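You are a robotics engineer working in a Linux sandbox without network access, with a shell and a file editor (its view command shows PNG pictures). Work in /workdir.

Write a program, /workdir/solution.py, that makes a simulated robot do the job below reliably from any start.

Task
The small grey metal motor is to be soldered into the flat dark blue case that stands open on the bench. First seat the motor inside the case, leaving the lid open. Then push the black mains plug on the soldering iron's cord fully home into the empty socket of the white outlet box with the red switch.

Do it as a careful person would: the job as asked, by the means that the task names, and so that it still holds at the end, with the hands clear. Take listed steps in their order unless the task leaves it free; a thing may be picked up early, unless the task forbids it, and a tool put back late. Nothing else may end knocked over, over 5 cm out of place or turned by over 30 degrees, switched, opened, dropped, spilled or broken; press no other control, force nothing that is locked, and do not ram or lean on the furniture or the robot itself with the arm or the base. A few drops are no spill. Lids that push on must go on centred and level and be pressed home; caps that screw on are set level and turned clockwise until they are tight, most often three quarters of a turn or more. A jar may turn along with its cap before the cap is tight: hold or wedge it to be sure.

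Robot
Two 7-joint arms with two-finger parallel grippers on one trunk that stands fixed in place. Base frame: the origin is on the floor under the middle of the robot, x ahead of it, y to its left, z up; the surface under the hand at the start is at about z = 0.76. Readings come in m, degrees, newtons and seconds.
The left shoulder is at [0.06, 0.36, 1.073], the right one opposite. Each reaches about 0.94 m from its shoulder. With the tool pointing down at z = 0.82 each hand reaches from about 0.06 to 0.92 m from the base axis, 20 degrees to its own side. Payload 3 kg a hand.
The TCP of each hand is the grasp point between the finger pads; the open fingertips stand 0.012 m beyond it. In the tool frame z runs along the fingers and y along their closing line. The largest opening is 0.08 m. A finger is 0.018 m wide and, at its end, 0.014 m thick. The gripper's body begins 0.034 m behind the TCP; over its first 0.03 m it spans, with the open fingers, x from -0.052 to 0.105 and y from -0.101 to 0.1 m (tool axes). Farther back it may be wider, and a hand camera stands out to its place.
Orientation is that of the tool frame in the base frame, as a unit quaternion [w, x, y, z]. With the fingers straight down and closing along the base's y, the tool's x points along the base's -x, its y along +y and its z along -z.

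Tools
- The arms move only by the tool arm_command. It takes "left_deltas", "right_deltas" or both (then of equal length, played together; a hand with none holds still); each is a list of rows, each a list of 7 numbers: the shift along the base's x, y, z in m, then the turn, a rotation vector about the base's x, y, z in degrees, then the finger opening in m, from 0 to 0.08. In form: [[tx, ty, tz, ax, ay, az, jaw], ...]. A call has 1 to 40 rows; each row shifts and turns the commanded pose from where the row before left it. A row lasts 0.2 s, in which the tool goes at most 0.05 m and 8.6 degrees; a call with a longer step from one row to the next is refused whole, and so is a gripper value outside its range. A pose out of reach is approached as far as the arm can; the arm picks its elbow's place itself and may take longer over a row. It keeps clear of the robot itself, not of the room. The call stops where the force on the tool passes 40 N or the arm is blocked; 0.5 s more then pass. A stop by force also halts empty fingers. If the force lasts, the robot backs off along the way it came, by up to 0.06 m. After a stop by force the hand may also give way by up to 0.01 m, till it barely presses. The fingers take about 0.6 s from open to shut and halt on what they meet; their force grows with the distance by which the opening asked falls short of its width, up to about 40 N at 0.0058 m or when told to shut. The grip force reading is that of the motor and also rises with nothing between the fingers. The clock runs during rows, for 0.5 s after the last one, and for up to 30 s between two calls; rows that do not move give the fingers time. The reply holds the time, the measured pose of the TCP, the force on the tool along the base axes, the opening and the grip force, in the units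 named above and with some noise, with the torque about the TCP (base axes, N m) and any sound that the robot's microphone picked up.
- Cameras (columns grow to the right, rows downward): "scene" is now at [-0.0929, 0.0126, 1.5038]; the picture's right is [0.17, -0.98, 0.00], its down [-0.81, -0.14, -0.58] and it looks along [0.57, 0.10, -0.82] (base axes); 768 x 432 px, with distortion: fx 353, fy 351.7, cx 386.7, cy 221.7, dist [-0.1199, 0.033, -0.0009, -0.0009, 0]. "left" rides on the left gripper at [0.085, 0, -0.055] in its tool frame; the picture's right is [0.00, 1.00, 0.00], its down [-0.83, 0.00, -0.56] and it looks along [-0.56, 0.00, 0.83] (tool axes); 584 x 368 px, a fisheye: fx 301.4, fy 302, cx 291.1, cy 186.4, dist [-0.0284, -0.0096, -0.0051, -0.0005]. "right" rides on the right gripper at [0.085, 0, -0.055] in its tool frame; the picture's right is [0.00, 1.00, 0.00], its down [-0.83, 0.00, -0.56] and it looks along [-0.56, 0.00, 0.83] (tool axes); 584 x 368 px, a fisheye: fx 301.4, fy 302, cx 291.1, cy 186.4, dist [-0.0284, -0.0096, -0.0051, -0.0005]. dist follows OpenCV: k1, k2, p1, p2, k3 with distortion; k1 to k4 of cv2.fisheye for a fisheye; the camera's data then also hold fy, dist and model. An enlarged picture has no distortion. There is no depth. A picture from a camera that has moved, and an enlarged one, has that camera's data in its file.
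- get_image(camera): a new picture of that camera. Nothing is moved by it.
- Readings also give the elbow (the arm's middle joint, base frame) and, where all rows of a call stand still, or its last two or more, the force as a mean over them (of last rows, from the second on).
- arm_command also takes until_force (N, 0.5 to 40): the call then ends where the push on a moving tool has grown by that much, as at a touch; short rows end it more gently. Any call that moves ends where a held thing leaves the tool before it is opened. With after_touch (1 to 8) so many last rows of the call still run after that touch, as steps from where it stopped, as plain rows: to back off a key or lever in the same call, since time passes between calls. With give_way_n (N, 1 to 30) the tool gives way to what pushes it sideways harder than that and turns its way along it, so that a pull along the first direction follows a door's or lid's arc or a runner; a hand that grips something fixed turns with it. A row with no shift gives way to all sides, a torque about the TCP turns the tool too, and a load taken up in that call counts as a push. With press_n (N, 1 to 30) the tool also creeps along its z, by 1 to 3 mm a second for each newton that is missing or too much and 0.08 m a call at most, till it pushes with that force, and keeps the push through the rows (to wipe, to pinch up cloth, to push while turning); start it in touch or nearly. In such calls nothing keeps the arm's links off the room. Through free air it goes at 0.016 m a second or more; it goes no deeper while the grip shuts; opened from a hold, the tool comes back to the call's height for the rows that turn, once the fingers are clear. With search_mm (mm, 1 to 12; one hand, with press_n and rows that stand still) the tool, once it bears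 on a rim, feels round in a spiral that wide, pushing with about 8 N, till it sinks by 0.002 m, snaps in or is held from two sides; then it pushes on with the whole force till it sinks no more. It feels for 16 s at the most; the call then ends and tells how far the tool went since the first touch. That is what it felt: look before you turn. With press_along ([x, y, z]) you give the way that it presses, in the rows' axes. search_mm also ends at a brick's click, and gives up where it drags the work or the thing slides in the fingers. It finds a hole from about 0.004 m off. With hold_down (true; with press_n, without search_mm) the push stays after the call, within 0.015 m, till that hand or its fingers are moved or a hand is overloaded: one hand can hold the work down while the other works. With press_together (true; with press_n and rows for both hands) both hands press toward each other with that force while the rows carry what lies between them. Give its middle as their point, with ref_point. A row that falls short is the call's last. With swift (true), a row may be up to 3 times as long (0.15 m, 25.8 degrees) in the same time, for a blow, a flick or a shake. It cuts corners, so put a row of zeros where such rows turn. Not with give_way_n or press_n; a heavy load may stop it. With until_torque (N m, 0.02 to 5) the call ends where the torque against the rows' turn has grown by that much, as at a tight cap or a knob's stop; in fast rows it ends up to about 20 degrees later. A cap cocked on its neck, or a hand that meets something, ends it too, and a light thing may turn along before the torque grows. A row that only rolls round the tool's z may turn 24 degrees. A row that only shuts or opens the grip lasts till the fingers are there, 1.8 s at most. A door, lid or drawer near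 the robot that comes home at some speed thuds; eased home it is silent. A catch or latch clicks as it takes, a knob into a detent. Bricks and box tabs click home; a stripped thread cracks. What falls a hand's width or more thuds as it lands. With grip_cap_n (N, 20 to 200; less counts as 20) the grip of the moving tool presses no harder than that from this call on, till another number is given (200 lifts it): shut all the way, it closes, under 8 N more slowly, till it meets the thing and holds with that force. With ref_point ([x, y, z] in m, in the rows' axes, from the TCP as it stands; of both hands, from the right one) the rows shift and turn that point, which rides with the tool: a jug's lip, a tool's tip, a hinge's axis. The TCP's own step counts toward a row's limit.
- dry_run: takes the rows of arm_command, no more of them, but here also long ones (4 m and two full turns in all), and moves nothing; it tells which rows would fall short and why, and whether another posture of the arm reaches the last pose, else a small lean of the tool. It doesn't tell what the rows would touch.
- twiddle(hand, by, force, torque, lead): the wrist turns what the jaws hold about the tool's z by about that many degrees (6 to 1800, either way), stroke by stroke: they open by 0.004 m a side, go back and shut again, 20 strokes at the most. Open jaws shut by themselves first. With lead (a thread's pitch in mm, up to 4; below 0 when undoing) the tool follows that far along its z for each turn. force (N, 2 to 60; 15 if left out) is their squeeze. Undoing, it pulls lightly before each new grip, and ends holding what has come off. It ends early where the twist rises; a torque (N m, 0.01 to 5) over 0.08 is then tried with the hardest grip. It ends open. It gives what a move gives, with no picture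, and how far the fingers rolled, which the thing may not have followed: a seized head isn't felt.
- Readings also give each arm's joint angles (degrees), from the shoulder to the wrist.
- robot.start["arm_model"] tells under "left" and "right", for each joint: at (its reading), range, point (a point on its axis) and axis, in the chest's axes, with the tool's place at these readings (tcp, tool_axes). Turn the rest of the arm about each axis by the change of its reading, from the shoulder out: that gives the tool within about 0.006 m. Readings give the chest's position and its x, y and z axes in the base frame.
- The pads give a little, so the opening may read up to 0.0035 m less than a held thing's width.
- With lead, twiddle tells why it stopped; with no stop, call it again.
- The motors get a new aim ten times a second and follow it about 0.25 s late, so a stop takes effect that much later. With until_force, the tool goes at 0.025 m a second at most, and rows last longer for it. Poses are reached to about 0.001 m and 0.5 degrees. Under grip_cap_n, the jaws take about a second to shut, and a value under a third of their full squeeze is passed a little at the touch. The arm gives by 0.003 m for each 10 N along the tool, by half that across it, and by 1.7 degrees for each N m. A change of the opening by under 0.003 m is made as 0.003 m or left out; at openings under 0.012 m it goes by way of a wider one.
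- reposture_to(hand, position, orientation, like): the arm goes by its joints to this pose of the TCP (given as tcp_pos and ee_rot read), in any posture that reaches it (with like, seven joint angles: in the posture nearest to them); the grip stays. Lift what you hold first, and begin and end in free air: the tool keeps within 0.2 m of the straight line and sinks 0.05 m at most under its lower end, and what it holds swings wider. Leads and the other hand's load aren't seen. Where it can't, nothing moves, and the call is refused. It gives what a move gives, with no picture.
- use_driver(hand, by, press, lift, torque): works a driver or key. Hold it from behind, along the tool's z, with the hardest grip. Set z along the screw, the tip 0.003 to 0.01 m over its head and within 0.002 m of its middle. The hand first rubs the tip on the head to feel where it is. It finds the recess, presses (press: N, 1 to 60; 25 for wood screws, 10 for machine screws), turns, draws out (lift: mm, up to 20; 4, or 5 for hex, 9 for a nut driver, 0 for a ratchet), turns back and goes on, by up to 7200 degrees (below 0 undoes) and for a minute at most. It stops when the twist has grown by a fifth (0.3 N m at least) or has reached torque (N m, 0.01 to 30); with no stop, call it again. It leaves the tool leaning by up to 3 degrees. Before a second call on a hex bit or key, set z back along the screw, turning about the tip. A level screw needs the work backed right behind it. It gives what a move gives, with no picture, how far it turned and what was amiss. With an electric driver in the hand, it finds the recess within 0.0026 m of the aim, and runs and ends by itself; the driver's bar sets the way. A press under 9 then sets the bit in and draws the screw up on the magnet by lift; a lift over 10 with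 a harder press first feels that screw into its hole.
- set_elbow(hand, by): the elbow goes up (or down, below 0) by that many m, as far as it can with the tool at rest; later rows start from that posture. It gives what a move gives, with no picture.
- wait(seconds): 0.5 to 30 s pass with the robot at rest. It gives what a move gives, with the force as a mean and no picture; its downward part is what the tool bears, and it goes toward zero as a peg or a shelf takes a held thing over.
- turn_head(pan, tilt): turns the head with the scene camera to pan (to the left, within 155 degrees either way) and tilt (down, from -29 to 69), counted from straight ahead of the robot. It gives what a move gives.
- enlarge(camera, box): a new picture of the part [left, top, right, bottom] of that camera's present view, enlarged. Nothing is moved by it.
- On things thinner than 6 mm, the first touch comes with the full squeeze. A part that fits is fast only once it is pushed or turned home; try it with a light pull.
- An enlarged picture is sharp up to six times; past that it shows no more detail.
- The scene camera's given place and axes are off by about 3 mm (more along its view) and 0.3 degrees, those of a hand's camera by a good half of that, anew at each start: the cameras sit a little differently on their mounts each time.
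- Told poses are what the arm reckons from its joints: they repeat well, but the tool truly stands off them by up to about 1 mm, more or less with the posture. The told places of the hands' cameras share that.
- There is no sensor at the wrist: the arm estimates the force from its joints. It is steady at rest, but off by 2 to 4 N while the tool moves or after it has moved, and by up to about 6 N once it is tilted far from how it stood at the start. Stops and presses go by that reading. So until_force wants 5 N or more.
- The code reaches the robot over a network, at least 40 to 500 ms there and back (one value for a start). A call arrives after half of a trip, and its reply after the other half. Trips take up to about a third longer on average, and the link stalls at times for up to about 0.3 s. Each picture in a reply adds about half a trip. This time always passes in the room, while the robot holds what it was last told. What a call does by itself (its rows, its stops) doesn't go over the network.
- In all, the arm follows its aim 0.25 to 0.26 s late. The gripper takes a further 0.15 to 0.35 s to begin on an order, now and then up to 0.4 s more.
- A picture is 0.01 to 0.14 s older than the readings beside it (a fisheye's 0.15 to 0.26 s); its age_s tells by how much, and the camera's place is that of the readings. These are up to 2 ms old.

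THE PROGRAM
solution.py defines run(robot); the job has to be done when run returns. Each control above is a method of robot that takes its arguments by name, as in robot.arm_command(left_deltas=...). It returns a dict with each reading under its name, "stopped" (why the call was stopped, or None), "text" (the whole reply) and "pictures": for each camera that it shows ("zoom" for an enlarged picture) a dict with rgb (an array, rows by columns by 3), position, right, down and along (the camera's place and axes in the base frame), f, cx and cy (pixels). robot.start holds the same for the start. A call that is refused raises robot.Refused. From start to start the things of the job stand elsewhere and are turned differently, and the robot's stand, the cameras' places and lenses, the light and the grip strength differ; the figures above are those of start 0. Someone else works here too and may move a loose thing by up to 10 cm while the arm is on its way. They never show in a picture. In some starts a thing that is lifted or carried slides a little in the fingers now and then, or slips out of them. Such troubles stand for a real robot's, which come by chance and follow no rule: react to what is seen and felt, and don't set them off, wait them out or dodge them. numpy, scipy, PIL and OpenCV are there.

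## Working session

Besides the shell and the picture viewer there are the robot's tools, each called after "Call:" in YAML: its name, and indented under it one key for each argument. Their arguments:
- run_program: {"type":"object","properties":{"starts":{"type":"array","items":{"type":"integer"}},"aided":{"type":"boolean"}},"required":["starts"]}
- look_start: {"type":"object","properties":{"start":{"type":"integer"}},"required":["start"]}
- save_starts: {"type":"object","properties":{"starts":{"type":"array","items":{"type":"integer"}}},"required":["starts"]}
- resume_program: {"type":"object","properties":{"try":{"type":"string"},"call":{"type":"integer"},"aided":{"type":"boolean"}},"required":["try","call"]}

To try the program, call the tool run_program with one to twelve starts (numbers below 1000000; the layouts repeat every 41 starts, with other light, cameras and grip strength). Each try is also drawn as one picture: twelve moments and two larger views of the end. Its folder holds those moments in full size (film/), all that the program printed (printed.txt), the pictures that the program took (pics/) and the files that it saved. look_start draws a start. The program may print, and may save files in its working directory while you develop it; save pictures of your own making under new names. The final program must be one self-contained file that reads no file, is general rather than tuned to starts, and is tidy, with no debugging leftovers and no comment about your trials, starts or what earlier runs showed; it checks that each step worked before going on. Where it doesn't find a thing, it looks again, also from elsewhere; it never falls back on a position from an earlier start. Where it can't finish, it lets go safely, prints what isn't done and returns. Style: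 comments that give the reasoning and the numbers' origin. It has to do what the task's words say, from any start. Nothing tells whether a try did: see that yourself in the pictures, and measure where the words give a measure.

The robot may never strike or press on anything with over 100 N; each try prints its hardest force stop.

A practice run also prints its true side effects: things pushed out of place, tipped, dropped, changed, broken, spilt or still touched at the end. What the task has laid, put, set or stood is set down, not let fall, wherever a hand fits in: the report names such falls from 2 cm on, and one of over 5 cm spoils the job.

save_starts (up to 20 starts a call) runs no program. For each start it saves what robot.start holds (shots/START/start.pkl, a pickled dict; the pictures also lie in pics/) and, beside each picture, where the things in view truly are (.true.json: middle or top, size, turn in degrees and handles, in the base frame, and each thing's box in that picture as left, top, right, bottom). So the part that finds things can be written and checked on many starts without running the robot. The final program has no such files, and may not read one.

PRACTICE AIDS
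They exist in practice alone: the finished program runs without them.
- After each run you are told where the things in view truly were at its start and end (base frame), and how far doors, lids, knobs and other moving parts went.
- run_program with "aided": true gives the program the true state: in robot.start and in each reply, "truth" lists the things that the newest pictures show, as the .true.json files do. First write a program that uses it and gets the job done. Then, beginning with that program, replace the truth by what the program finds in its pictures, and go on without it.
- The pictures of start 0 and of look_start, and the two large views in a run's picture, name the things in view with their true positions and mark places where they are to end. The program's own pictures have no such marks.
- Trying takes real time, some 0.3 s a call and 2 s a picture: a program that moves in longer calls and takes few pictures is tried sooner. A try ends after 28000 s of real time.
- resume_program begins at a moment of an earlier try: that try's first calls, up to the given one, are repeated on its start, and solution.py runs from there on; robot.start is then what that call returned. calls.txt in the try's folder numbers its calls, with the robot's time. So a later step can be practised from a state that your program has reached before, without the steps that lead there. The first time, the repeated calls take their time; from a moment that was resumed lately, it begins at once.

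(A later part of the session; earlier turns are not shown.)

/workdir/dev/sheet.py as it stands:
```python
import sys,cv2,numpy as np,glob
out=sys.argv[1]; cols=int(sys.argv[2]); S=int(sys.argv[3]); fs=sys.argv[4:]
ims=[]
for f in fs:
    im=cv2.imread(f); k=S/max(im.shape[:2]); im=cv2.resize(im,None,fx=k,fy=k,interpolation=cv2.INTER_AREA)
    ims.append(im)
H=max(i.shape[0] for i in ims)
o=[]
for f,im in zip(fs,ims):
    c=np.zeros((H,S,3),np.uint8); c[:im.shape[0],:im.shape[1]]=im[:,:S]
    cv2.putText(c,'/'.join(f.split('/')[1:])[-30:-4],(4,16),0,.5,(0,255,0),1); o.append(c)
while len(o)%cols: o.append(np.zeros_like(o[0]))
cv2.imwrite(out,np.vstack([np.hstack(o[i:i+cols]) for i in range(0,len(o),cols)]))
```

Call:
run_program:
  starts: [2,14,26,28,9,1]
  aided: true

```text
start 2: the program ran to its end; ended at 36 s after 20 calls; force stops 0; side effects: none; picture: runs/010_start2/film.png
truly, at the start (base frame, m): small motor middle [0.378, 0.122, 0.77], turned -92.0 degrees; flat bit case middle [0.601, -0.035, 0.768], turned -5.0 degrees; soldering iron plug middle [0.752, 0.159, 0.781], turned 14.0 degrees; socket middle [0.885, 0.04, 0.79], turned -90.0 degrees; blue bottle cap middle [0.75, -0.295, 0.871], turned -90.0 degrees; soldering iron cord middle [0.612, 0.29, 0.765]; large screwdriver middle [0.71, 0.335, 0.771], turned -15.0 degrees; bit case lid middle [0.557, -0.031, 0.816], turned to 95.0 degrees (shut 0.0, open 95.0); steel parts dish middle [0.67, -0.18, 0.77], turned -90.0 degrees; alcohol bottle middle [0.75, -0.295, 0.818], turned -90.0 degrees; spliced stiff wire middle [0.772, -0.194, 0.763], turned -82.0 degrees; white solvent dish middle [0.59, -0.29, 0.777], turned -90.0 degrees; nipper handle middle [0.715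, 0.34, 0.778], turned to 29.8 degrees (shut 0.0, open 30.0); small screwdriver middle [0.733, 0.292, 0.767], turned -18.0 degrees; wire nippers middle [0.708, 0.387, 0.767], turned 5.0 degrees; test lamp middle [0.84, -0.145, 0.784], turned -85.0 degrees
truly, at the end (base frame, m): small motor middle [0.378, 0.122, 0.77], turned -92.0 degrees; flat bit case middle [0.601, -0.035, 0.768], turned -5.0 degrees; soldering iron plug middle [0.885, 0.04, 0.804], turned -90.0 degrees; socket middle [0.885, 0.04, 0.79], turned -90.0 degrees; large screwdriver middle [0.71, 0.335, 0.771], turned -15.0 degrees; black meter lead middle [0.673, 0.531, 0.763]; soldering iron cord middle [0.634, 0.27, 0.769]; wire nippers middle [0.708, 0.387, 0.767], turned 5.0 degrees; white solvent dish middle [0.59, -0.29, 0.777], turned -90.0 degrees; soldering iron middle [0.684, 0.595, 0.772], turned 1.0 degrees; tweezer leaf middle [0.702, 0.529, 0.769], turned to 3.2 degrees (shut 0.0, open 3.0); curved tweezers middle [0.707, 0.532, 0.765], turned 46.0 degrees; nipper handle middle [0.715, 0.34, 0.778], turned to 29.8 degrees (shut 0.0, open 30.0); red meter plug middle [0.781, 0.492, 0.793], turned -87.0 degrees; black meter plug middle [0.78, 0.51, 0.793], turned -87.0 degrees; black test probe middle [0.759, 0.439, 0.766], turned 10.0 degrees
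truly, parts that move: bit case lid turns from 0 (shut) to 95 (open) degrees: 95 at the start, 95 to 95 on the way, 95 at the end; nipper handle turns from 0 (shut) to 30 (open) degrees: 29.8 at the start, 29.8 to 29.8 on the way, 29.8 at the end; tweezer leaf turns from 0 (shut) to 3 (open) degrees: 3.2 at the start, 3.2 to 3.2 on the way, 3.2 at the end; bench outlet switch turns from -12 (shut) to 12 (open) degrees: -12 at the start, -12 to -12 on the way, -12 at the end; cells drawer slides from 0 (shut) to 105 (open) mm: 0 at the start, 0 to 0 on the way, 0 at the end; stand solder reel turns from -720 (shut) to 720 (open) degrees: 0 at the start, 0 to 0 on the way, 0 at the end; capacitors drawer slides from 0 (shut) to 105 (open) mm: 0 at the start, 0 to 0 on the way, 0 at the end; relays drawer slides from 0 (shut) to 105 (open) mm: 0 at the start, 0 to 0 on the way, 0 at the end
c0 plug [0.824, 0.04, 0.975] -90.0 1
c1 plug [0.883, 0.04, 0.828] -90.0 0
28.0 left None -> [0.8755, 0.0396, 0.8177] None F [-5.5, 1.2, 24.4] gap 0.0339 40.8 ['heard: snap']
29.2 left None -> [0.8756, 0.0396, 0.8174] None F [-11.6, 4.0, 27.1] gap 0.0339 41.3 []
c2 plug [0.885, 0.04, 0.804] -90.0 0
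c3 plug [0.885, 0.04, 0.804] -90.0 0

start 14: the program ran to its end; ended at 28 s after 20 calls; force stops 0; side effects: iron plug was dropped, not set down; picture: runs/010_start14/film.png
truly, at the start (base frame, m): small motor middle [0.374, 0.117, 0.77], turned -155.0 degrees; flat bit case middle [0.675, -0.202, 0.768], turned -128.0 degrees; soldering iron plug middle [0.688, -0.067, 0.781], turned 179.0 degrees; socket middle [0.885, -0.16, 0.79], turned -90.0 degrees; blue bottle cap middle [0.75, -0.495, 0.871], turned -90.0 degrees; large screwdriver middle [0.71, 0.135, 0.771], turned -15.0 degrees; white solvent dish middle [0.59, -0.49, 0.777], turned -90.0 degrees; soldering iron cord middle [0.601, 0.102, 0.764]; steel parts dish middle [0.67, -0.38, 0.77], turned -90.0 degrees; nipper handle middle [0.715, 0.14, 0.778], turned to 29.8 degrees (shut 0.0, open 30.0); wire nippers middle [0.708, 0.187, 0.767], turned 5.0 degrees; alcohol bottle middle [0.75, -0.495, 0.818], turned -90.0 degrees; small screwdriver middle [0.733, 0.092, 0.767], turned -18.0 degrees; spliced stiff wire middle [0.772, -0.394, 0.763], turned -82.0 degrees; black meter lead middle [0.673, 0.331, 0.763]; black test probe middle [0.759, 0.239, 0.766], turned 10.0 degrees
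truly, at the end (base frame, m): small motor middle [0.374, 0.117, 0.77], turned -155.0 degrees; flat bit case middle [0.675, -0.202, 0.768], turned -128.0 degrees; soldering iron plug middle [0.699, -0.084, 0.775], turned -170.0 degrees; socket middle [0.885, -0.16, 0.79], turned -90.0 degrees; white solvent dish middle [0.59, -0.49, 0.777], turned -90.0 degrees; blue bottle cap middle [0.75, -0.495, 0.871], turned -90.0 degrees; iron temperature wheel middle [0.624, 0.396, 0.778], turned to 25.0 degrees (shut -125.0, open 125.0); steel parts dish middle [0.67, -0.38, 0.77], turned -90.0 degrees; power circuit board middle [0.689, 0.488, 0.769], turned -122.0 degrees; desoldering pump middle [0.691, 0.578, 0.771], turned 169.0 degrees; soldering iron middle [0.684, 0.395, 0.772], turned 0.0 degrees; alcohol bottle middle [0.75, -0.495, 0.818], turned -90.0 degrees; black meter lead middle [0.673, 0.331, 0.763]
truly, parts that move: nipper handle turns from 0 (shut) to 30 (open) degrees: 29.8 at the start, 29.8 to 29.8 on the way, 29.8 at the end; bit case lid turns from 0 (shut) to 95 (open) degrees: 95 at the start, 95 to 95 on the way, 95 at the end; iron temperature wheel turns from -125 (shut) to 125 (open) degrees: 25 at the start, 25 to 25 on the way, 25 at the end; bench outlet switch turns from -12 (shut) to 12 (open) degrees: -12 at the start, -12 to -12 on the way, -12 at the end
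13.4 right [ 0.815 -0.16   0.989] -> [0.6882, -0.0569, 0.967] stopped in row 7 (right hand): the held thing left the tool; the commanded pose is now the measured one F [-1.9, -2.8, 0.3] gap 0.0 30.3 ['heard: thud', 'stopped in row 7 (right hand): the held thing left the tool; the commanded pose is now the measured one']
c0 plug [0.683, -0.092, 0.775] -173.0 50
c1 plug [0.683, -0.092, 0.775] -173.0 50
21.5 right None -> [0.7461, -0.0577, 0.7803] None F [-0.5, -0.2, -0.6] gap 0.0 30.5 ['right hand out of reach, approached as far as the arm can: row 2 (row 2: the arm is stretched; short by 0.0 m and 0.0 degrees)']
22.8 right None -> [0.7461, -0.0577, 0.7803] None F [-0.2, -0.4, 0.0] gap 0.0 30.8 []
c2 plug [0.683, -0.092, 0.775] -173.0 50
c3 plug [0.699, -0.084, 0.775] -170.0 49

start 26: the program ran to its end; ended at 45 s after 20 calls; force stops 0; side effects: none; picture: runs/010_start26/film.png
truly, at the start (base frame, m): small motor middle [0.314, -0.013, 0.77], turned -84.0 degrees; flat bit case middle [0.6, -0.029, 0.768], turned 16.0 degrees; soldering iron plug middle [0.577, 0.163, 0.781], turned -119.0 degrees; socket middle [0.885, 0.04, 0.79], turned -90.0 degrees; blue bottle cap middle [0.75, -0.295, 0.871], turned -90.0 degrees; soldering iron cord middle [0.568, 0.303, 0.765]; large screwdriver middle [0.71, 0.335, 0.771], turned -15.0 degrees; nipper handle middle [0.715, 0.34, 0.778], turned to 29.8 degrees (shut 0.0, open 30.0); small screwdriver middle [0.733, 0.292, 0.767], turned -18.0 degrees; wire nippers middle [0.708, 0.387, 0.767], turned 5.0 degrees; bit case lid middle [0.558, -0.041, 0.816], turned to 95.0 degrees (shut 0.0, open 95.0); alcohol bottle middle [0.75, -0.295, 0.818], turned -90.0 degrees; white solvent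 dish middle [0.59, -0.29, 0.777], turned -90.0 degrees; steel parts dish middle [0.67, -0.18, 0.77], turned -90.0 degrees; red test probe middle [0.77, 0.368, 0.77], turned -137.0 degrees; old toothbrush middle [0.793, 0.354, 0.767], turned -37.0 degrees
truly, at the end (base frame, m): small motor middle [0.314, -0.013, 0.77], turned -84.0 degrees; flat bit case middle [0.6, -0.029, 0.768], turned 16.0 degrees; soldering iron plug middle [0.885, 0.04, 0.804], turned -90.0 degrees; socket middle [0.885, 0.04, 0.79], turned -90.0 degrees; large screwdriver middle [0.71, 0.335, 0.771], turned -15.0 degrees; black meter lead middle [0.673, 0.531, 0.763]; wire nippers middle [0.708, 0.387, 0.767], turned 5.0 degrees; soldering iron middle [0.684, 0.595, 0.772], turned 1.0 degrees; tweezer leaf middle [0.702, 0.529, 0.769], turned to 3.2 degrees (shut 0.0, open 3.0); white solvent dish middle [0.59, -0.29, 0.777], turned -90.0 degrees; curved tweezers middle [0.707, 0.532, 0.765], turned 46.0 degrees; soldering iron cord middle [0.659, 0.275, 0.767]; nipper handle middle [0.715, 0.34, 0.778], turned to 29.8 degrees (shut 0.0, open 30.0); red meter plug middle [0.781, 0.492, 0.793], turned -87.0 degrees; black meter plug middle [0.78, 0.51, 0.793], turned -87.0 degrees; black test probe middle [0.759, 0.439, 0.766], turned 10.0 degrees
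truly, parts that move: nipper handle turns from 0 (shut) to 30 (open) degrees: 29.8 at the start, 29.8 to 29.8 on the way, 29.8 at the end; bit case lid turns from 0 (shut) to 95 (open) degrees: 95 at the start, 95 to 95 on the way, 95 at the end; bench outlet switch turns from -12 (shut) to 12 (open) degrees: -12 at the start, -12 to -12 on the way, -12 at the end; cells drawer slides from 0 (shut) to 105 (open) mm: 0 at the start, 0 to 0 on the way, 0 at the end; stand solder reel turns from -720 (shut) to 720 (open) degrees: 0 at the start, 0 to 0 on the way, 0 at the end; capacitors drawer slides from 0 (shut) to 105 (open) mm: 0 at the start, 0 to 0 on the way, 0 at the end; relays drawer slides from 0 (shut) to 105 (open) mm: 0 at the start, 0 to 0 on the way, 0 at the end; iron temperature wheel turns from -125 (shut) to 125 (open) degrees: 25 at the start, 25 to 25 on the way, 25 at the end
c0 plug [0.826, 0.041, 0.975] -90.0 1
c1 plug [0.886, 0.041, 0.829] -90.0 1
34.0 left None -> [0.875, 0.0395, 0.8182] None F [-26.0, 10.9, 30.2] gap 0.034 36.2 ['heard: snap']
35.5 left None -> [0.8749, 0.0395, 0.8181] None F [-25.3, 11.4, 29.7] gap 0.034 35.6 []
c2 plug [0.885, 0.04, 0.804] -90.0 0
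c3 plug [0.885, 0.04, 0.804] -90.0 0

start 28: the program ran to its end; ended at 45 s after 20 calls; force stops 0; side effects: none; picture: runs/010_start28/film.png
truly, at the start (base frame, m): small motor middle [0.363, 0.173, 0.77], turned 79.0 degrees; flat bit case middle [0.542, -0.175, 0.768], turned -159.0 degrees; soldering iron plug middle [0.619, 0.047, 0.781], turned -164.0 degrees; socket middle [0.885, -0.06, 0.79], turned -90.0 degrees; white solvent dish middle [0.59, -0.39, 0.777], turned -90.0 degrees; bit case lid middle [0.583, -0.16, 0.816], turned to 95.0 degrees (shut 0.0, open 95.0); blue bottle cap middle [0.75, -0.395, 0.871], turned -90.0 degrees; steel parts dish middle [0.67, -0.28, 0.77], turned -90.0 degrees; alcohol bottle middle [0.75, -0.395, 0.818], turned -90.0 degrees; soldering iron cord middle [0.583, 0.201, 0.764]; large screwdriver middle [0.71, 0.235, 0.771], turned -15.0 degrees; spliced stiff wire middle [0.772, -0.294, 0.763], turned -82.0 degrees; nipper handle middle [0.715, 0.24, 0.778], turned to 29.8 degrees (shut 0.0, open 30.0); small screwdriver middle [0.733, 0.192, 0.767], turned -18.0 degrees; wire nippers middle [0.708, 0.287, 0.767], turned 5.0 degrees; test lamp middle [0.84, -0.245, 0.784], turned -85.0 degrees
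truly, at the end (base frame, m): small motor middle [0.363, 0.173, 0.77], turned 79.0 degrees; flat bit case middle [0.542, -0.175, 0.768], turned -159.0 degrees; soldering iron plug middle [0.885, -0.06, 0.804], turned -90.0 degrees; socket middle [0.885, -0.06, 0.79], turned -90.0 degrees; white solvent dish middle [0.59, -0.39, 0.777], turned -90.0 degrees; blue bottle cap middle [0.75, -0.395, 0.871], turned -90.0 degrees; soldering iron middle [0.684, 0.495, 0.772], turned 1.0 degrees; alcohol bottle middle [0.75, -0.395, 0.818], turned -90.0 degrees; black meter lead middle [0.673, 0.431, 0.763]; bit case lid middle [0.583, -0.16, 0.816], turned to 95.0 degrees (shut 0.0, open 95.0); steel parts dish middle [0.67, -0.28, 0.77], turned -90.0 degrees; power circuit board middle [0.689, 0.588, 0.769], turned -122.0 degrees; tweezer leaf middle [0.702, 0.43, 0.769], turned to 3.2 degrees (shut 0.0, open 3.0); large screwdriver middle [0.71, 0.235, 0.771], turned -15.0 degrees; desoldering pump middle [0.691, 0.678, 0.771], turned 169.0 degrees
truly, parts that move: bit case lid turns from 0 (shut) to 95 (open) degrees: 95 at the start, 95 to 95 on the way, 95 at the end; nipper handle turns from 0 (shut) to 30 (open) degrees: 29.8 at the start, 29.8 to 29.8 on the way, 29.8 at the end; tweezer leaf turns from 0 (shut) to 3 (open) degrees: 3.2 at the start, 3.2 to 3.2 on the way, 3.2 at the end; bench outlet switch turns from -12 (shut) to 12 (open) degrees: -12 at the start, -12 to -12 on the way, -12 at the end; cells drawer slides from 0 (shut) to 105 (open) mm: 0 at the start, 0 to 0 on the way, 0 at the end; stand solder reel turns from -720 (shut) to 720 (open) degrees: 0 at the start, 0 to 0 on the way, 0 at the end; capacitors drawer slides from 0 (shut) to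 105 (open) mm: 0 at the start, 0 to 0 on the way, 0 at the end; relays drawer slides from 0 (shut) to 105 (open) mm: 0 at the start, 0 to 0 on the way, 0 at the end
c0 plug [0.824, -0.06, 0.974] -90.0 3
c1 plug [0.884, -0.06, 0.829] -90.0 3
33.6 right None -> [0.8762, -0.0603, 0.822] None F [-17.5, -8.7, 28.9] gap 0.034 40.6 []
35.2 right None -> [0.8766, -0.0603, 0.8186] None F [-15.9, -9.0, 25.1] gap 0.034 40.9 ['heard: snap']
c2 plug [0.885, -0.06, 0.804] -90.0 1
c3 plug [0.885, -0.06, 0.804] -90.0 1

start 9: the program ran to its end; ended at 35 s after 20 calls; force stops 1, the hardest at 50 N; side effects: none; picture: runs/010_start9/film.png
truly, at the start (base frame, m): small motor middle [0.292, 0.055, 0.77], turned -71.0 degrees; flat bit case middle [0.71, 0.073, 0.768], turned 12.0 degrees; soldering iron plug middle [0.66, -0.068, 0.781], turned -89.0 degrees; socket middle [0.885, 0.04, 0.79], turned -90.0 degrees; blue bottle cap middle [0.75, -0.295, 0.871], turned -90.0 degrees; steel parts dish middle [0.67, -0.18, 0.77], turned -90.0 degrees; soldering iron cord middle [0.566, 0.253, 0.765]; alcohol bottle middle [0.75, -0.295, 0.818], turned -90.0 degrees; white solvent dish middle [0.59, -0.29, 0.777], turned -90.0 degrees; large screwdriver middle [0.71, 0.335, 0.771], turned -15.0 degrees; spliced stiff wire middle [0.772, -0.194, 0.763], turned -82.0 degrees; bit case lid middle [0.667, 0.063, 0.816], turned to 95.0 degrees (shut 0.0, open 95.0); nipper handle middle [0.715, 0.34, 0.778], turned to 29.8 degrees (shut 0.0, open 30.0); small screwdriver middle [0.733, 0.292, 0.767], turned -18.0 degrees; test lamp middle [0.84, -0.145, 0.784], turned -85.0 degrees; wire nippers middle [0.708, 0.387, 0.767], turned 5.0 degrees
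truly, at the end (base frame, m): small motor middle [0.292, 0.055, 0.77], turned -71.0 degrees; flat bit case middle [0.71, 0.073, 0.768], turned 12.0 degrees; soldering iron plug middle [0.885, 0.04, 0.804], turned -90.0 degrees; socket middle [0.885, 0.04, 0.79], turned -90.0 degrees; large screwdriver middle [0.71, 0.335, 0.771], turned -15.0 degrees; white solvent dish middle [0.59, -0.29, 0.777], turned -90.0 degrees; black meter lead middle [0.673, 0.531, 0.763]; soldering iron cord middle [0.634, 0.293, 0.767]; wire nippers middle [0.708, 0.387, 0.767], turned 5.0 degrees; soldering iron middle [0.684, 0.595, 0.772], turned 0.0 degrees; tweezer leaf middle [0.702, 0.529, 0.769], turned to 3.2 degrees (shut 0.0, open 3.0); curved tweezers middle [0.707, 0.532, 0.765], turned 46.0 degrees; nipper handle middle [0.715, 0.34, 0.778], turned to 29.8 degrees (shut 0.0, open 30.0); red meter plug middle [0.781, 0.492, 0.793], turned -87.0 degrees; black meter plug middle [0.78, 0.51, 0.793], turned -87.0 degrees
truly, parts that move: bit case lid turns from 0 (shut) to 95 (open) degrees: 95 at the start, 3.8 to 95 on the way, 3.8 at the end; nipper handle turns from 0 (shut) to 30 (open) degrees: 29.8 at the start, 29.8 to 29.8 on the way, 29.8 at the end; tweezer leaf turns from 0 (shut) to 3 (open) degrees: 3.2 at the start, 3.2 to 3.2 on the way, 3.2 at the end; bench outlet switch turns from -12 (shut) to 12 (open) degrees: -12 at the start, -12 to -12 on the way, -12 at the end; cells drawer slides from 0 (shut) to 105 (open) mm: 0 at the start, 0 to 0 on the way, 0 at the end; stand solder reel turns from -720 (shut) to 720 (open) degrees: 0 at the start, 0 to 0 on the way, 0 at the end; capacitors drawer slides from 0 (shut) to 105 (open) mm: 0 at the start, 0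 to 0 on the way, 0 at the end; relays drawer slides from 0 (shut) to 105 (open) mm: 0 at the start, 0 to 0 on the way, 0 at the end
c0 plug [0.824, 0.041, 0.975] -90.0 0
c1 plug [0.885, 0.041, 0.828] -90.0 0
28.1 left None -> [0.8749, 0.0392, 0.8183] stopped in row 13 (left hand): the force on the tool passed its limit at 50 N (the readings are from after the stop); the commanded pose is now the measured one F [-2.0, -1.8, 1.7] gap 0.034 42.5 ['heard: snap', 'stops so far: 1, the hardest at 50 N', 'stopped in row 13 (left hand): the force on the tool passed its limit at 50 N (the readings are from after the stop); the commanded pose is now the measured one']
29.3 left None -> [0.8749, 0.0392, 0.8183] None F [-0.3, -2.6, 3.3] gap 0.034 43.0 ['stops so far: 1, the hardest at 50 N']
c2 plug [0.885, 0.04, 0.804] -90.0 0
c3 plug [0.885, 0.04, 0.804] -90.0 0

start 1: the program ran to its end; ended at 35 s after 20 calls; force stops 0; side effects: none; picture: runs/010_start1/film.png
truly, at the start (base frame, m): small motor middle [0.337, 0.071, 0.77], turned 11.0 degrees; flat bit case middle [0.607, 0.088, 0.768], turned -162.0 degrees; soldering iron plug middle [0.696, 0.156, 0.781], turned -80.0 degrees; socket middle [0.885, 0.04, 0.79], turned -90.0 degrees; blue bottle cap middle [0.75, -0.295, 0.871], turned -90.0 degrees; steel parts dish middle [0.67, -0.18, 0.77], turned -90.0 degrees; white solvent dish middle [0.59, -0.29, 0.777], turned -90.0 degrees; bit case lid middle [0.649, 0.102, 0.816], turned to 95.0 degrees (shut 0.0, open 95.0); alcohol bottle middle [0.75, -0.295, 0.818], turned -90.0 degrees; soldering iron cord middle [0.593, 0.296, 0.764]; large screwdriver middle [0.71, 0.335, 0.771], turned -15.0 degrees; spliced stiff wire middle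 [0.772, -0.194, 0.763], turned -82.0 degrees; test lamp middle [0.84, -0.145, 0.784], turned -85.0 degrees; nipper handle middle [0.715, 0.34, 0.778], turned to 29.8 degrees (shut 0.0, open 30.0); wire nippers middle [0.708, 0.387, 0.767], turned 5.0 degrees; small screwdriver middle [0.733, 0.292, 0.767], turned -18.0 degrees
truly, at the end (base frame, m): small motor middle [0.337, 0.071, 0.77], turned 11.0 degrees; flat bit case middle [0.604, 0.087, 0.768], turned -160.0 degrees; soldering iron plug middle [0.712, 0.139, 0.777], turned -101.0 degrees; socket middle [0.885, 0.04, 0.79], turned -90.0 degrees; large screwdriver middle [0.71, 0.335, 0.771], turned -15.0 degrees; soldering iron cord middle [0.592, 0.288, 0.769]; white solvent dish middle [0.59, -0.29, 0.777], turned -90.0 degrees; black meter lead middle [0.673, 0.531, 0.763]; wire nippers middle [0.708, 0.387, 0.767], turned 5.0 degrees; tweezer leaf middle [0.702, 0.529, 0.769], turned to 3.2 degrees (shut 0.0, open 3.0); soldering iron middle [0.684, 0.595, 0.772], turned 0.0 degrees; curved tweezers middle [0.707, 0.532, 0.765], turned 46.0 degrees; nipper handle middle [0.716, 0.34, 0.778], turned to 29.8 degrees (shut 0.0, open 30.0); red meter plug middle [0.781, 0.492, 0.793], turned -87.0 degrees; black meter plug middle [0.78, 0.51, 0.793], turned -87.0 degrees
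truly, parts that move: bit case lid turns from 0 (shut) to 95 (open) degrees: 95 at the start, 91.1 to 95 on the way, 91.1 at the end; nipper handle turns from 0 (shut) to 30 (open) degrees: 29.8 at the start, 29.8 to 29.8 on the way, 29.8 at the end; bench outlet switch turns from -12 (shut) to 12 (open) degrees: -12 at the start, -12 to -12 on the way, -12 at the end; iron temperature wheel turns from -125 (shut) to 125 (open) degrees: 25 at the start, 25 to 25 on the way, 25 at the end; tweezer leaf turns from 0 (shut) to 3 (open) degrees: 3.2 at the start, 3.2 to 3.2 on the way, 3.2 at the end
14.6 left [0.815 0.04  0.989] -> [0.7104, 0.1517, 0.9957] None F [-3.0, 1.0, 2.2] gap 0.034 33.7 ['left hand out of reach, approached as far as the arm can: row 10 (row 10: the arm is stretched; short by 0.005 m and 5.0 degrees)']
c0 plug [0.701, 0.152, 0.981] -90.0 1
16.5 left [0.875 0.04  0.843] -> [0.7122, 0.1518, 0.9892] None F [-2.7, -1.2, 0.6] gap 0.034 33.7 ['left hand out of reach, approached as far as the arm can: row 1 (row 1: the arm is stretched; short by 0.008 m and 0.0 degrees)']
c1 plug [0.703, 0.152, 0.974] -90.0 1
25.9 left None -> [0.7116, 0.1524, 0.8786] None F [-1.9, -0.5, 0.6] gap 0.034 34.2 []
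27.3 left None -> [0.7116, 0.1523, 0.8786] None F [-1.8, -0.6, 0.3] gap 0.034 34.0 []
c2 plug [0.702, 0.152, 0.864] -90.0 1
c3 plug [0.712, 0.139, 0.777] -101.0 48
```

```bash
cd /workdir; ds=$(ls -d runs/*|tail -6); python3 dev/sheet.py pics/a.png 6 380 $(for k in 0 1 3; do for d in $ds; do ls $d/c$k.png; done; done)
```

```text
(no output)
```

View /workdir/pics/a.png

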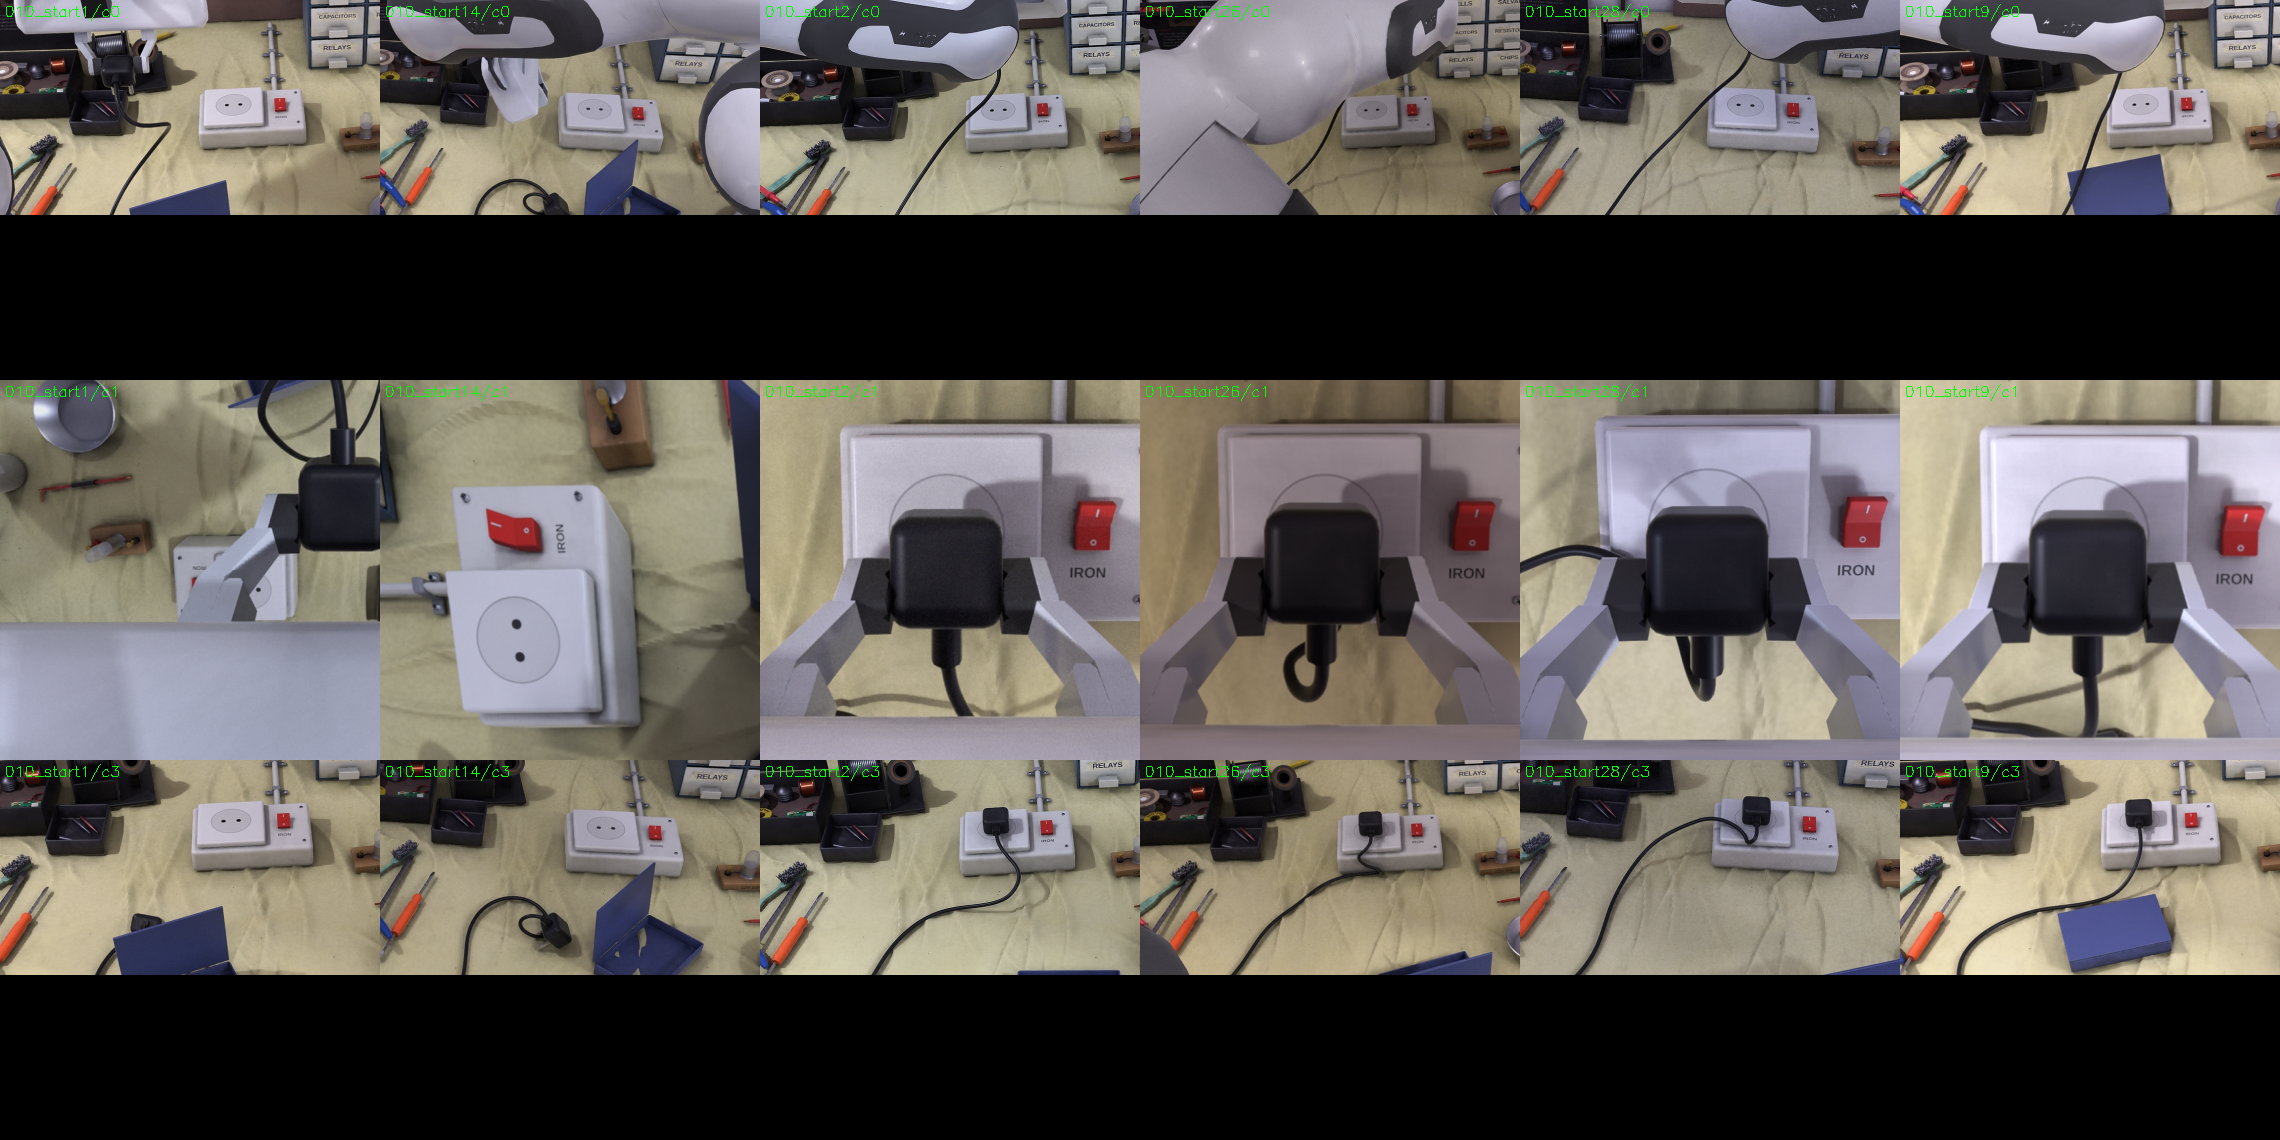

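```bash
cd /workdir; ls; ls dev; cat dev/base.py; cat dev/geo.py
```

```text
dev
mont.py
pics
runs
shots
solution.py
start0
tab.py
base.py
geo.py
kin.py
meas1.py
ortho.py
sheet.py
study.py
import pickle, json, time
import numpy as np, cv2
from scipy.spatial.transform import Rotation as Rot

def quatR(q): return Rot.from_quat([q[1],q[2],q[3],q[0]]).as_matrix()
def down(yaw, pitch=0.):
    # yaw 0: camera on robot side. pitch>0: about tool y
    return Rot.from_euler('z',yaw,degrees=True).as_matrix()@np.diag([-1.,1,-1])@Rot.from_euler('y',pitch,degrees=True).as_matrix()
class X:
    def __init__(s,robot):
        s.r=robot; s.last=robot.start; s.jaw={'left':.08,'right':.08}; s.T={}; s.n=0; s.note(robot.start)
    def note(s,rep):
        for t in rep.get('truth',[]) or []:
            s.T[t['name']]=t
        if 'left_tcp_pos' in rep: s.last=rep
        return rep
    def pose(s,h): return np.array(s.last[h+'_tcp_pos']),quatR(s.last[h+'_ee_rot'])
    def move(s,h,p,R=None,jaw=None,step=.04,**kw):
        p0,R0=s.pose(h)
        if R is None: R=R0
        if jaw is not None: s.jaw[h]=jaw
        d=np.array(p)-p0; rv=np.degrees(Rot.from_matrix(R@R0.T).as_rotvec())
        n=max(1,int(np.ceil(max(np.linalg.norm(d)/step,np.linalg.norm(rv)/8))))
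        rows=[[*(d/n).tolist(),*(rv/n).tolist(),s.jaw[h]]]*n
        for i in range(0,n,40):
            rep=s.note(s.r.arm_command(**{h+'_deltas':rows[i:i+40]},**kw))
        return rep
    def save(s,name,pic):
        pickle.dump(pic,open(name+'.pkl','wb')); cv2.imwrite(name+'.png',pic['rgb'][...,::-1])
def project(c,P):
    d=np.atleast_2d(P)-c['position']
    x,y,z=d@c['right'],d@c['down'],d@c['along']
    k=c.get('dist'); fy=c.get('fy',c['f'])
    if c.get('model')=='fisheye':
        r=np.hypot(x,y); t=np.arctan2(r,z); td=t*(1+k[0]*t**2+k[1]*t**4+k[2]*t**6+k[3]*t**8); u,v=x/r*td,y/r*td
    else:
        u,v=x/z,y/z
        if c.get('model')=='radial':
            r2=u*u+v*v; g=1+k[0]*r2+k[1]*r2**2+k[4]*r2**3
            u,v=u*g+2*k[2]*u*v+k[3]*(r2+2*u*u),v*g+k[2]*(r2+2*v*v)+2*k[3]*u*v
    return np.c_[c['cx']+c['f']*u,c['cy']+fy*v]
def path(x,h,pts,jaw=None,step=.04,**kw):
    """pts: list of (p,yaw,pitch); first is the present one"""
    rows=[]; p0,R0=np.array(pts[0][0]),down(*pts[0][1:])
    if jaw is not None: x.jaw[h]=jaw
    for (pa,ya,ta),(pb,yb,tb) in zip(pts,pts[1:]):
        pa=np.array(pa); pb=np.array(pb)
        n=max(1,int(np.ceil(max(np.linalg.norm(pb-pa)/step,np.hypot(yb-ya,tb-ta)/7.5))))
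        for i in range(1,n+1):
            f=i/n; p=pa+f*(pb-pa); R=down(ya+f*(yb-ya),ta+f*(tb-ta))
            rows.append([*(p-p0).tolist(),*np.degrees(Rot.from_matrix(R@R0.T).as_rotvec()).tolist(),x.jaw[h]]); p0,R0=p,R
    for i in range(0,len(rows),40):
        rep=x.note(x.r.arm_command(**{h+'_deltas':rows[i:i+40]},**kw))
    if rep["stopped"] or "leant" in rep["text"] or "reach" in rep["text"]: say(rep,h,p0)
    return rep
def say(rep,h,p=None):
    ex=[l for l in rep['text'].split('\n') if not l.startswith(('left_','right_','chest','head','clock')) and 'joints allow' not in l]
    print(rep['clock'],h,None if p is None else np.round(p,4),'->',rep[h+'_tcp_pos'],rep['stopped'],'F',rep[h+'_contact_force'],'gap',rep[h+'_finger_gap'],rep[h+'_gripper_force'],ex)
def zoom(x,cam,P,half,name,asp=1):
    rep=x.note(x.r.get_image(camera=cam)); c=rep['pictures'][cam]
    u,v=project(c,np.array(P))[0]
    rep=x.note(x.r.enlarge(camera=cam,box=[int(max(0,u-half)),int(max(0,v-half*asp)),int(min(c['rgb'].shape[1],u+half)),int(min(c['rgb'].shape[0],v+half*asp))]))
    z=rep['pictures']['zoom']; z['tcp']={h:x.pose(h) for h in('left','right')}; z['truth']=dict(x.T)
    x.save(name,z)
    t=x.T['soldering iron plug']; print(name,'plug',t['centre'],t['yaw'],t['tilt'])

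CAMR=np.array([[0,1,0],[-.8274,0,-.5617],[-.5617,0,.8274]]).T
def campose(pos,target,up):
    a=np.array(target,float)-pos; a/=np.linalg.norm(a); d=-(np.array(up,float)-a*(a@up)); d/=np.linalg.norm(d)
    R=np.c_[np.cross(d,a),d,a]@CAMR.T; R=Rot.from_matrix(R).as_matrix()
    return np.array(pos)-R@[.085,0,-.055],R
import numpy as np
from scipy.spatial.transform import Rotation as Rot
BENCH=.76
def turn(axis,deg): return Rot.from_euler(axis,deg,degrees=True).as_matrix()
def hand_axes(heading,pitch):
    """camera side of the hand towards heading, fingers pitched that way"""
    return turn('z',heading)@np.diag([1.,-1,-1])@turn('y',pitch)
class Arm:
    def __init__(s,m,chest):
        s.at=np.array(m['at']); s.lo,s.hi=np.array(m['range']).T
        s.point=np.array(m['point'])+chest; s.axis=np.array(m['axis']); s.axis/=np.linalg.norm(s.axis,axis=1)[:,None]
        s.tcp=np.array(m['tcp'])+chest; s.tool=Rot.from_matrix(np.array(m['tool_axes']).T).as_matrix()
    def fk(s,q):
        n=len(q); R=np.tile(np.eye(3),(n,1,1)); t=np.zeros((n,3)); P=[];A=[]
        for j in range(7):
            a=R@s.axis[j]; p=R@s.point[j]+t; P.append(p); A.append(a)
            Rj=Rot.from_rotvec(a*np.radians(q[:,j,None]-s.at[j])).as_matrix()
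            R=Rj@R; t=np.einsum('nij,nj->ni',Rj,t-p)+p
        return R@s.tcp+t,R@s.tool,np.stack(P,1),np.stack(A,1)
    def ik(s,q,p,R,it=6,margin=3.):
        q=q.copy(); lo=s.lo+margin; hi=s.hi-margin; lo[3]=30
        for _ in range(it):
            t,Rt,P,A=s.fk(q)
            e=np.c_[p-t,.3*Rot.from_matrix(R@Rt.transpose(0,2,1)).as_rotvec()]
            e*=np.minimum(1,.08/np.linalg.norm(e,axis=1).clip(1e-9))[:,None]
            J=np.concatenate([np.cross(A,t[:,None]-P),.3*A],2).transpose(0,2,1)
            for k in range(2):
                dq=np.degrees((J.transpose(0,2,1)@np.linalg.solve(J@J.transpose(0,2,1)+1e-4*np.eye(6),e[...,None]))[...,0])
                J=J*~(((q<=lo)&(dq<0))|((q>=hi)&(dq>0)))[:,None]
            q=np.clip(q+dq*np.minimum(1,20/np.abs(dq).max(1,keepdims=True).clip(1e-9)),lo,hi)
        t,Rt,_,_=s.fk(q)
        return q,np.linalg.norm(np.c_[p-t,.3*Rot.from_matrix(R@Rt.transpose(0,2,1)).as_rotvec()],axis=1)
    def spheres(s,q):
        t,R,P,A=s.fk(q); w=P[:,5]; a=A[:,5]; f=A[:,4]*np.sign(((w-P[:,3])*A[:,4]).sum(1))[:,None]; z=R[:,:,2]
        C=[w-.005*a,w+.04*a,w+.08*a,w+.08*a-.07*f,w+.04*a-.15*f,w-.23*f,(w+t-.207*z)/2]+[t-k*z for k in(.135,.17,.21,.25)]
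        return np.stack(C,1),np.array([.058,.058,.058,.05,.06,.06,.05,.05,.05,.05,.05])
def hand_boxes(gap):
    g=gap/2
    B=[(-.019,.019,-.104,.104,-.05,-.033),(-.027,.027,-.104,.104,-.075,-.05),(-.032,.032,-.104,.104,-.155,-.075),
       (-.053,-.027,-.018,.018,-.086,-.043),(.072,.113,-.016,.016,-.085,-.045),(.03,.08,-.008,.008,-.1,-.068)]
    for w,a,b,z0,z1 in[(.009,0,.014,-.006,.013),(.01,.008,.021,-.014,-.006),(.011,.011,.027,-.036,-.014)]:
        B+=[(-w,w,g+a,g+b,z0,z1),(-w,w,-g-b,-g-a,z0,z1)]
    B=np.array(B).reshape(-1,3,2); return B.mean(2),(B[...,1]-B[...,0])/2
def hand_clear(p,R,gap,pts):
    c,h=hand_boxes(gap); q=(pts-p)@R
    q=q[(np.abs(q-[.03,0,-.07])<[.12,.14,.12]).all(1)]
    low=(p[2]+c@R[2]-h@np.abs(R[2])).min()-BENCH
    if not len(q): return min(.035,low+.02)
    d=np.abs(q[:,None]-c)-h
    return min(.035,low+.02,(np.linalg.norm(d.clip(0),axis=2)+d.max(2).clip(None,0)).min())
def box_points(c,R,size,step=.006):
    g=np.stack(np.meshgrid(*[np.linspace(-1,1,max(2,int(s/step)+1)) for s in size],indexing='ij'),-1).reshape(-1,3)
    return c+(g[np.abs(g).max(1)==1]*np.array(size)/2)@R.T
def case_points(x,y,yaw):
    R=turn('z',yaw); c=np.array([x,y,BENCH])
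    base=box_points(np.array([0,0,.0085]),np.eye(3),(.078,.118,.017)); base=base[(np.abs(base[:,:2])>[.038,.058]).any(1)]
    L=turn('y',-95); lid=box_points(np.array([-.039,0,.017])+L@[.039,0,.0015],L,(.078,.118,.003))
    return c+np.r_[base,lid]@R.T
```

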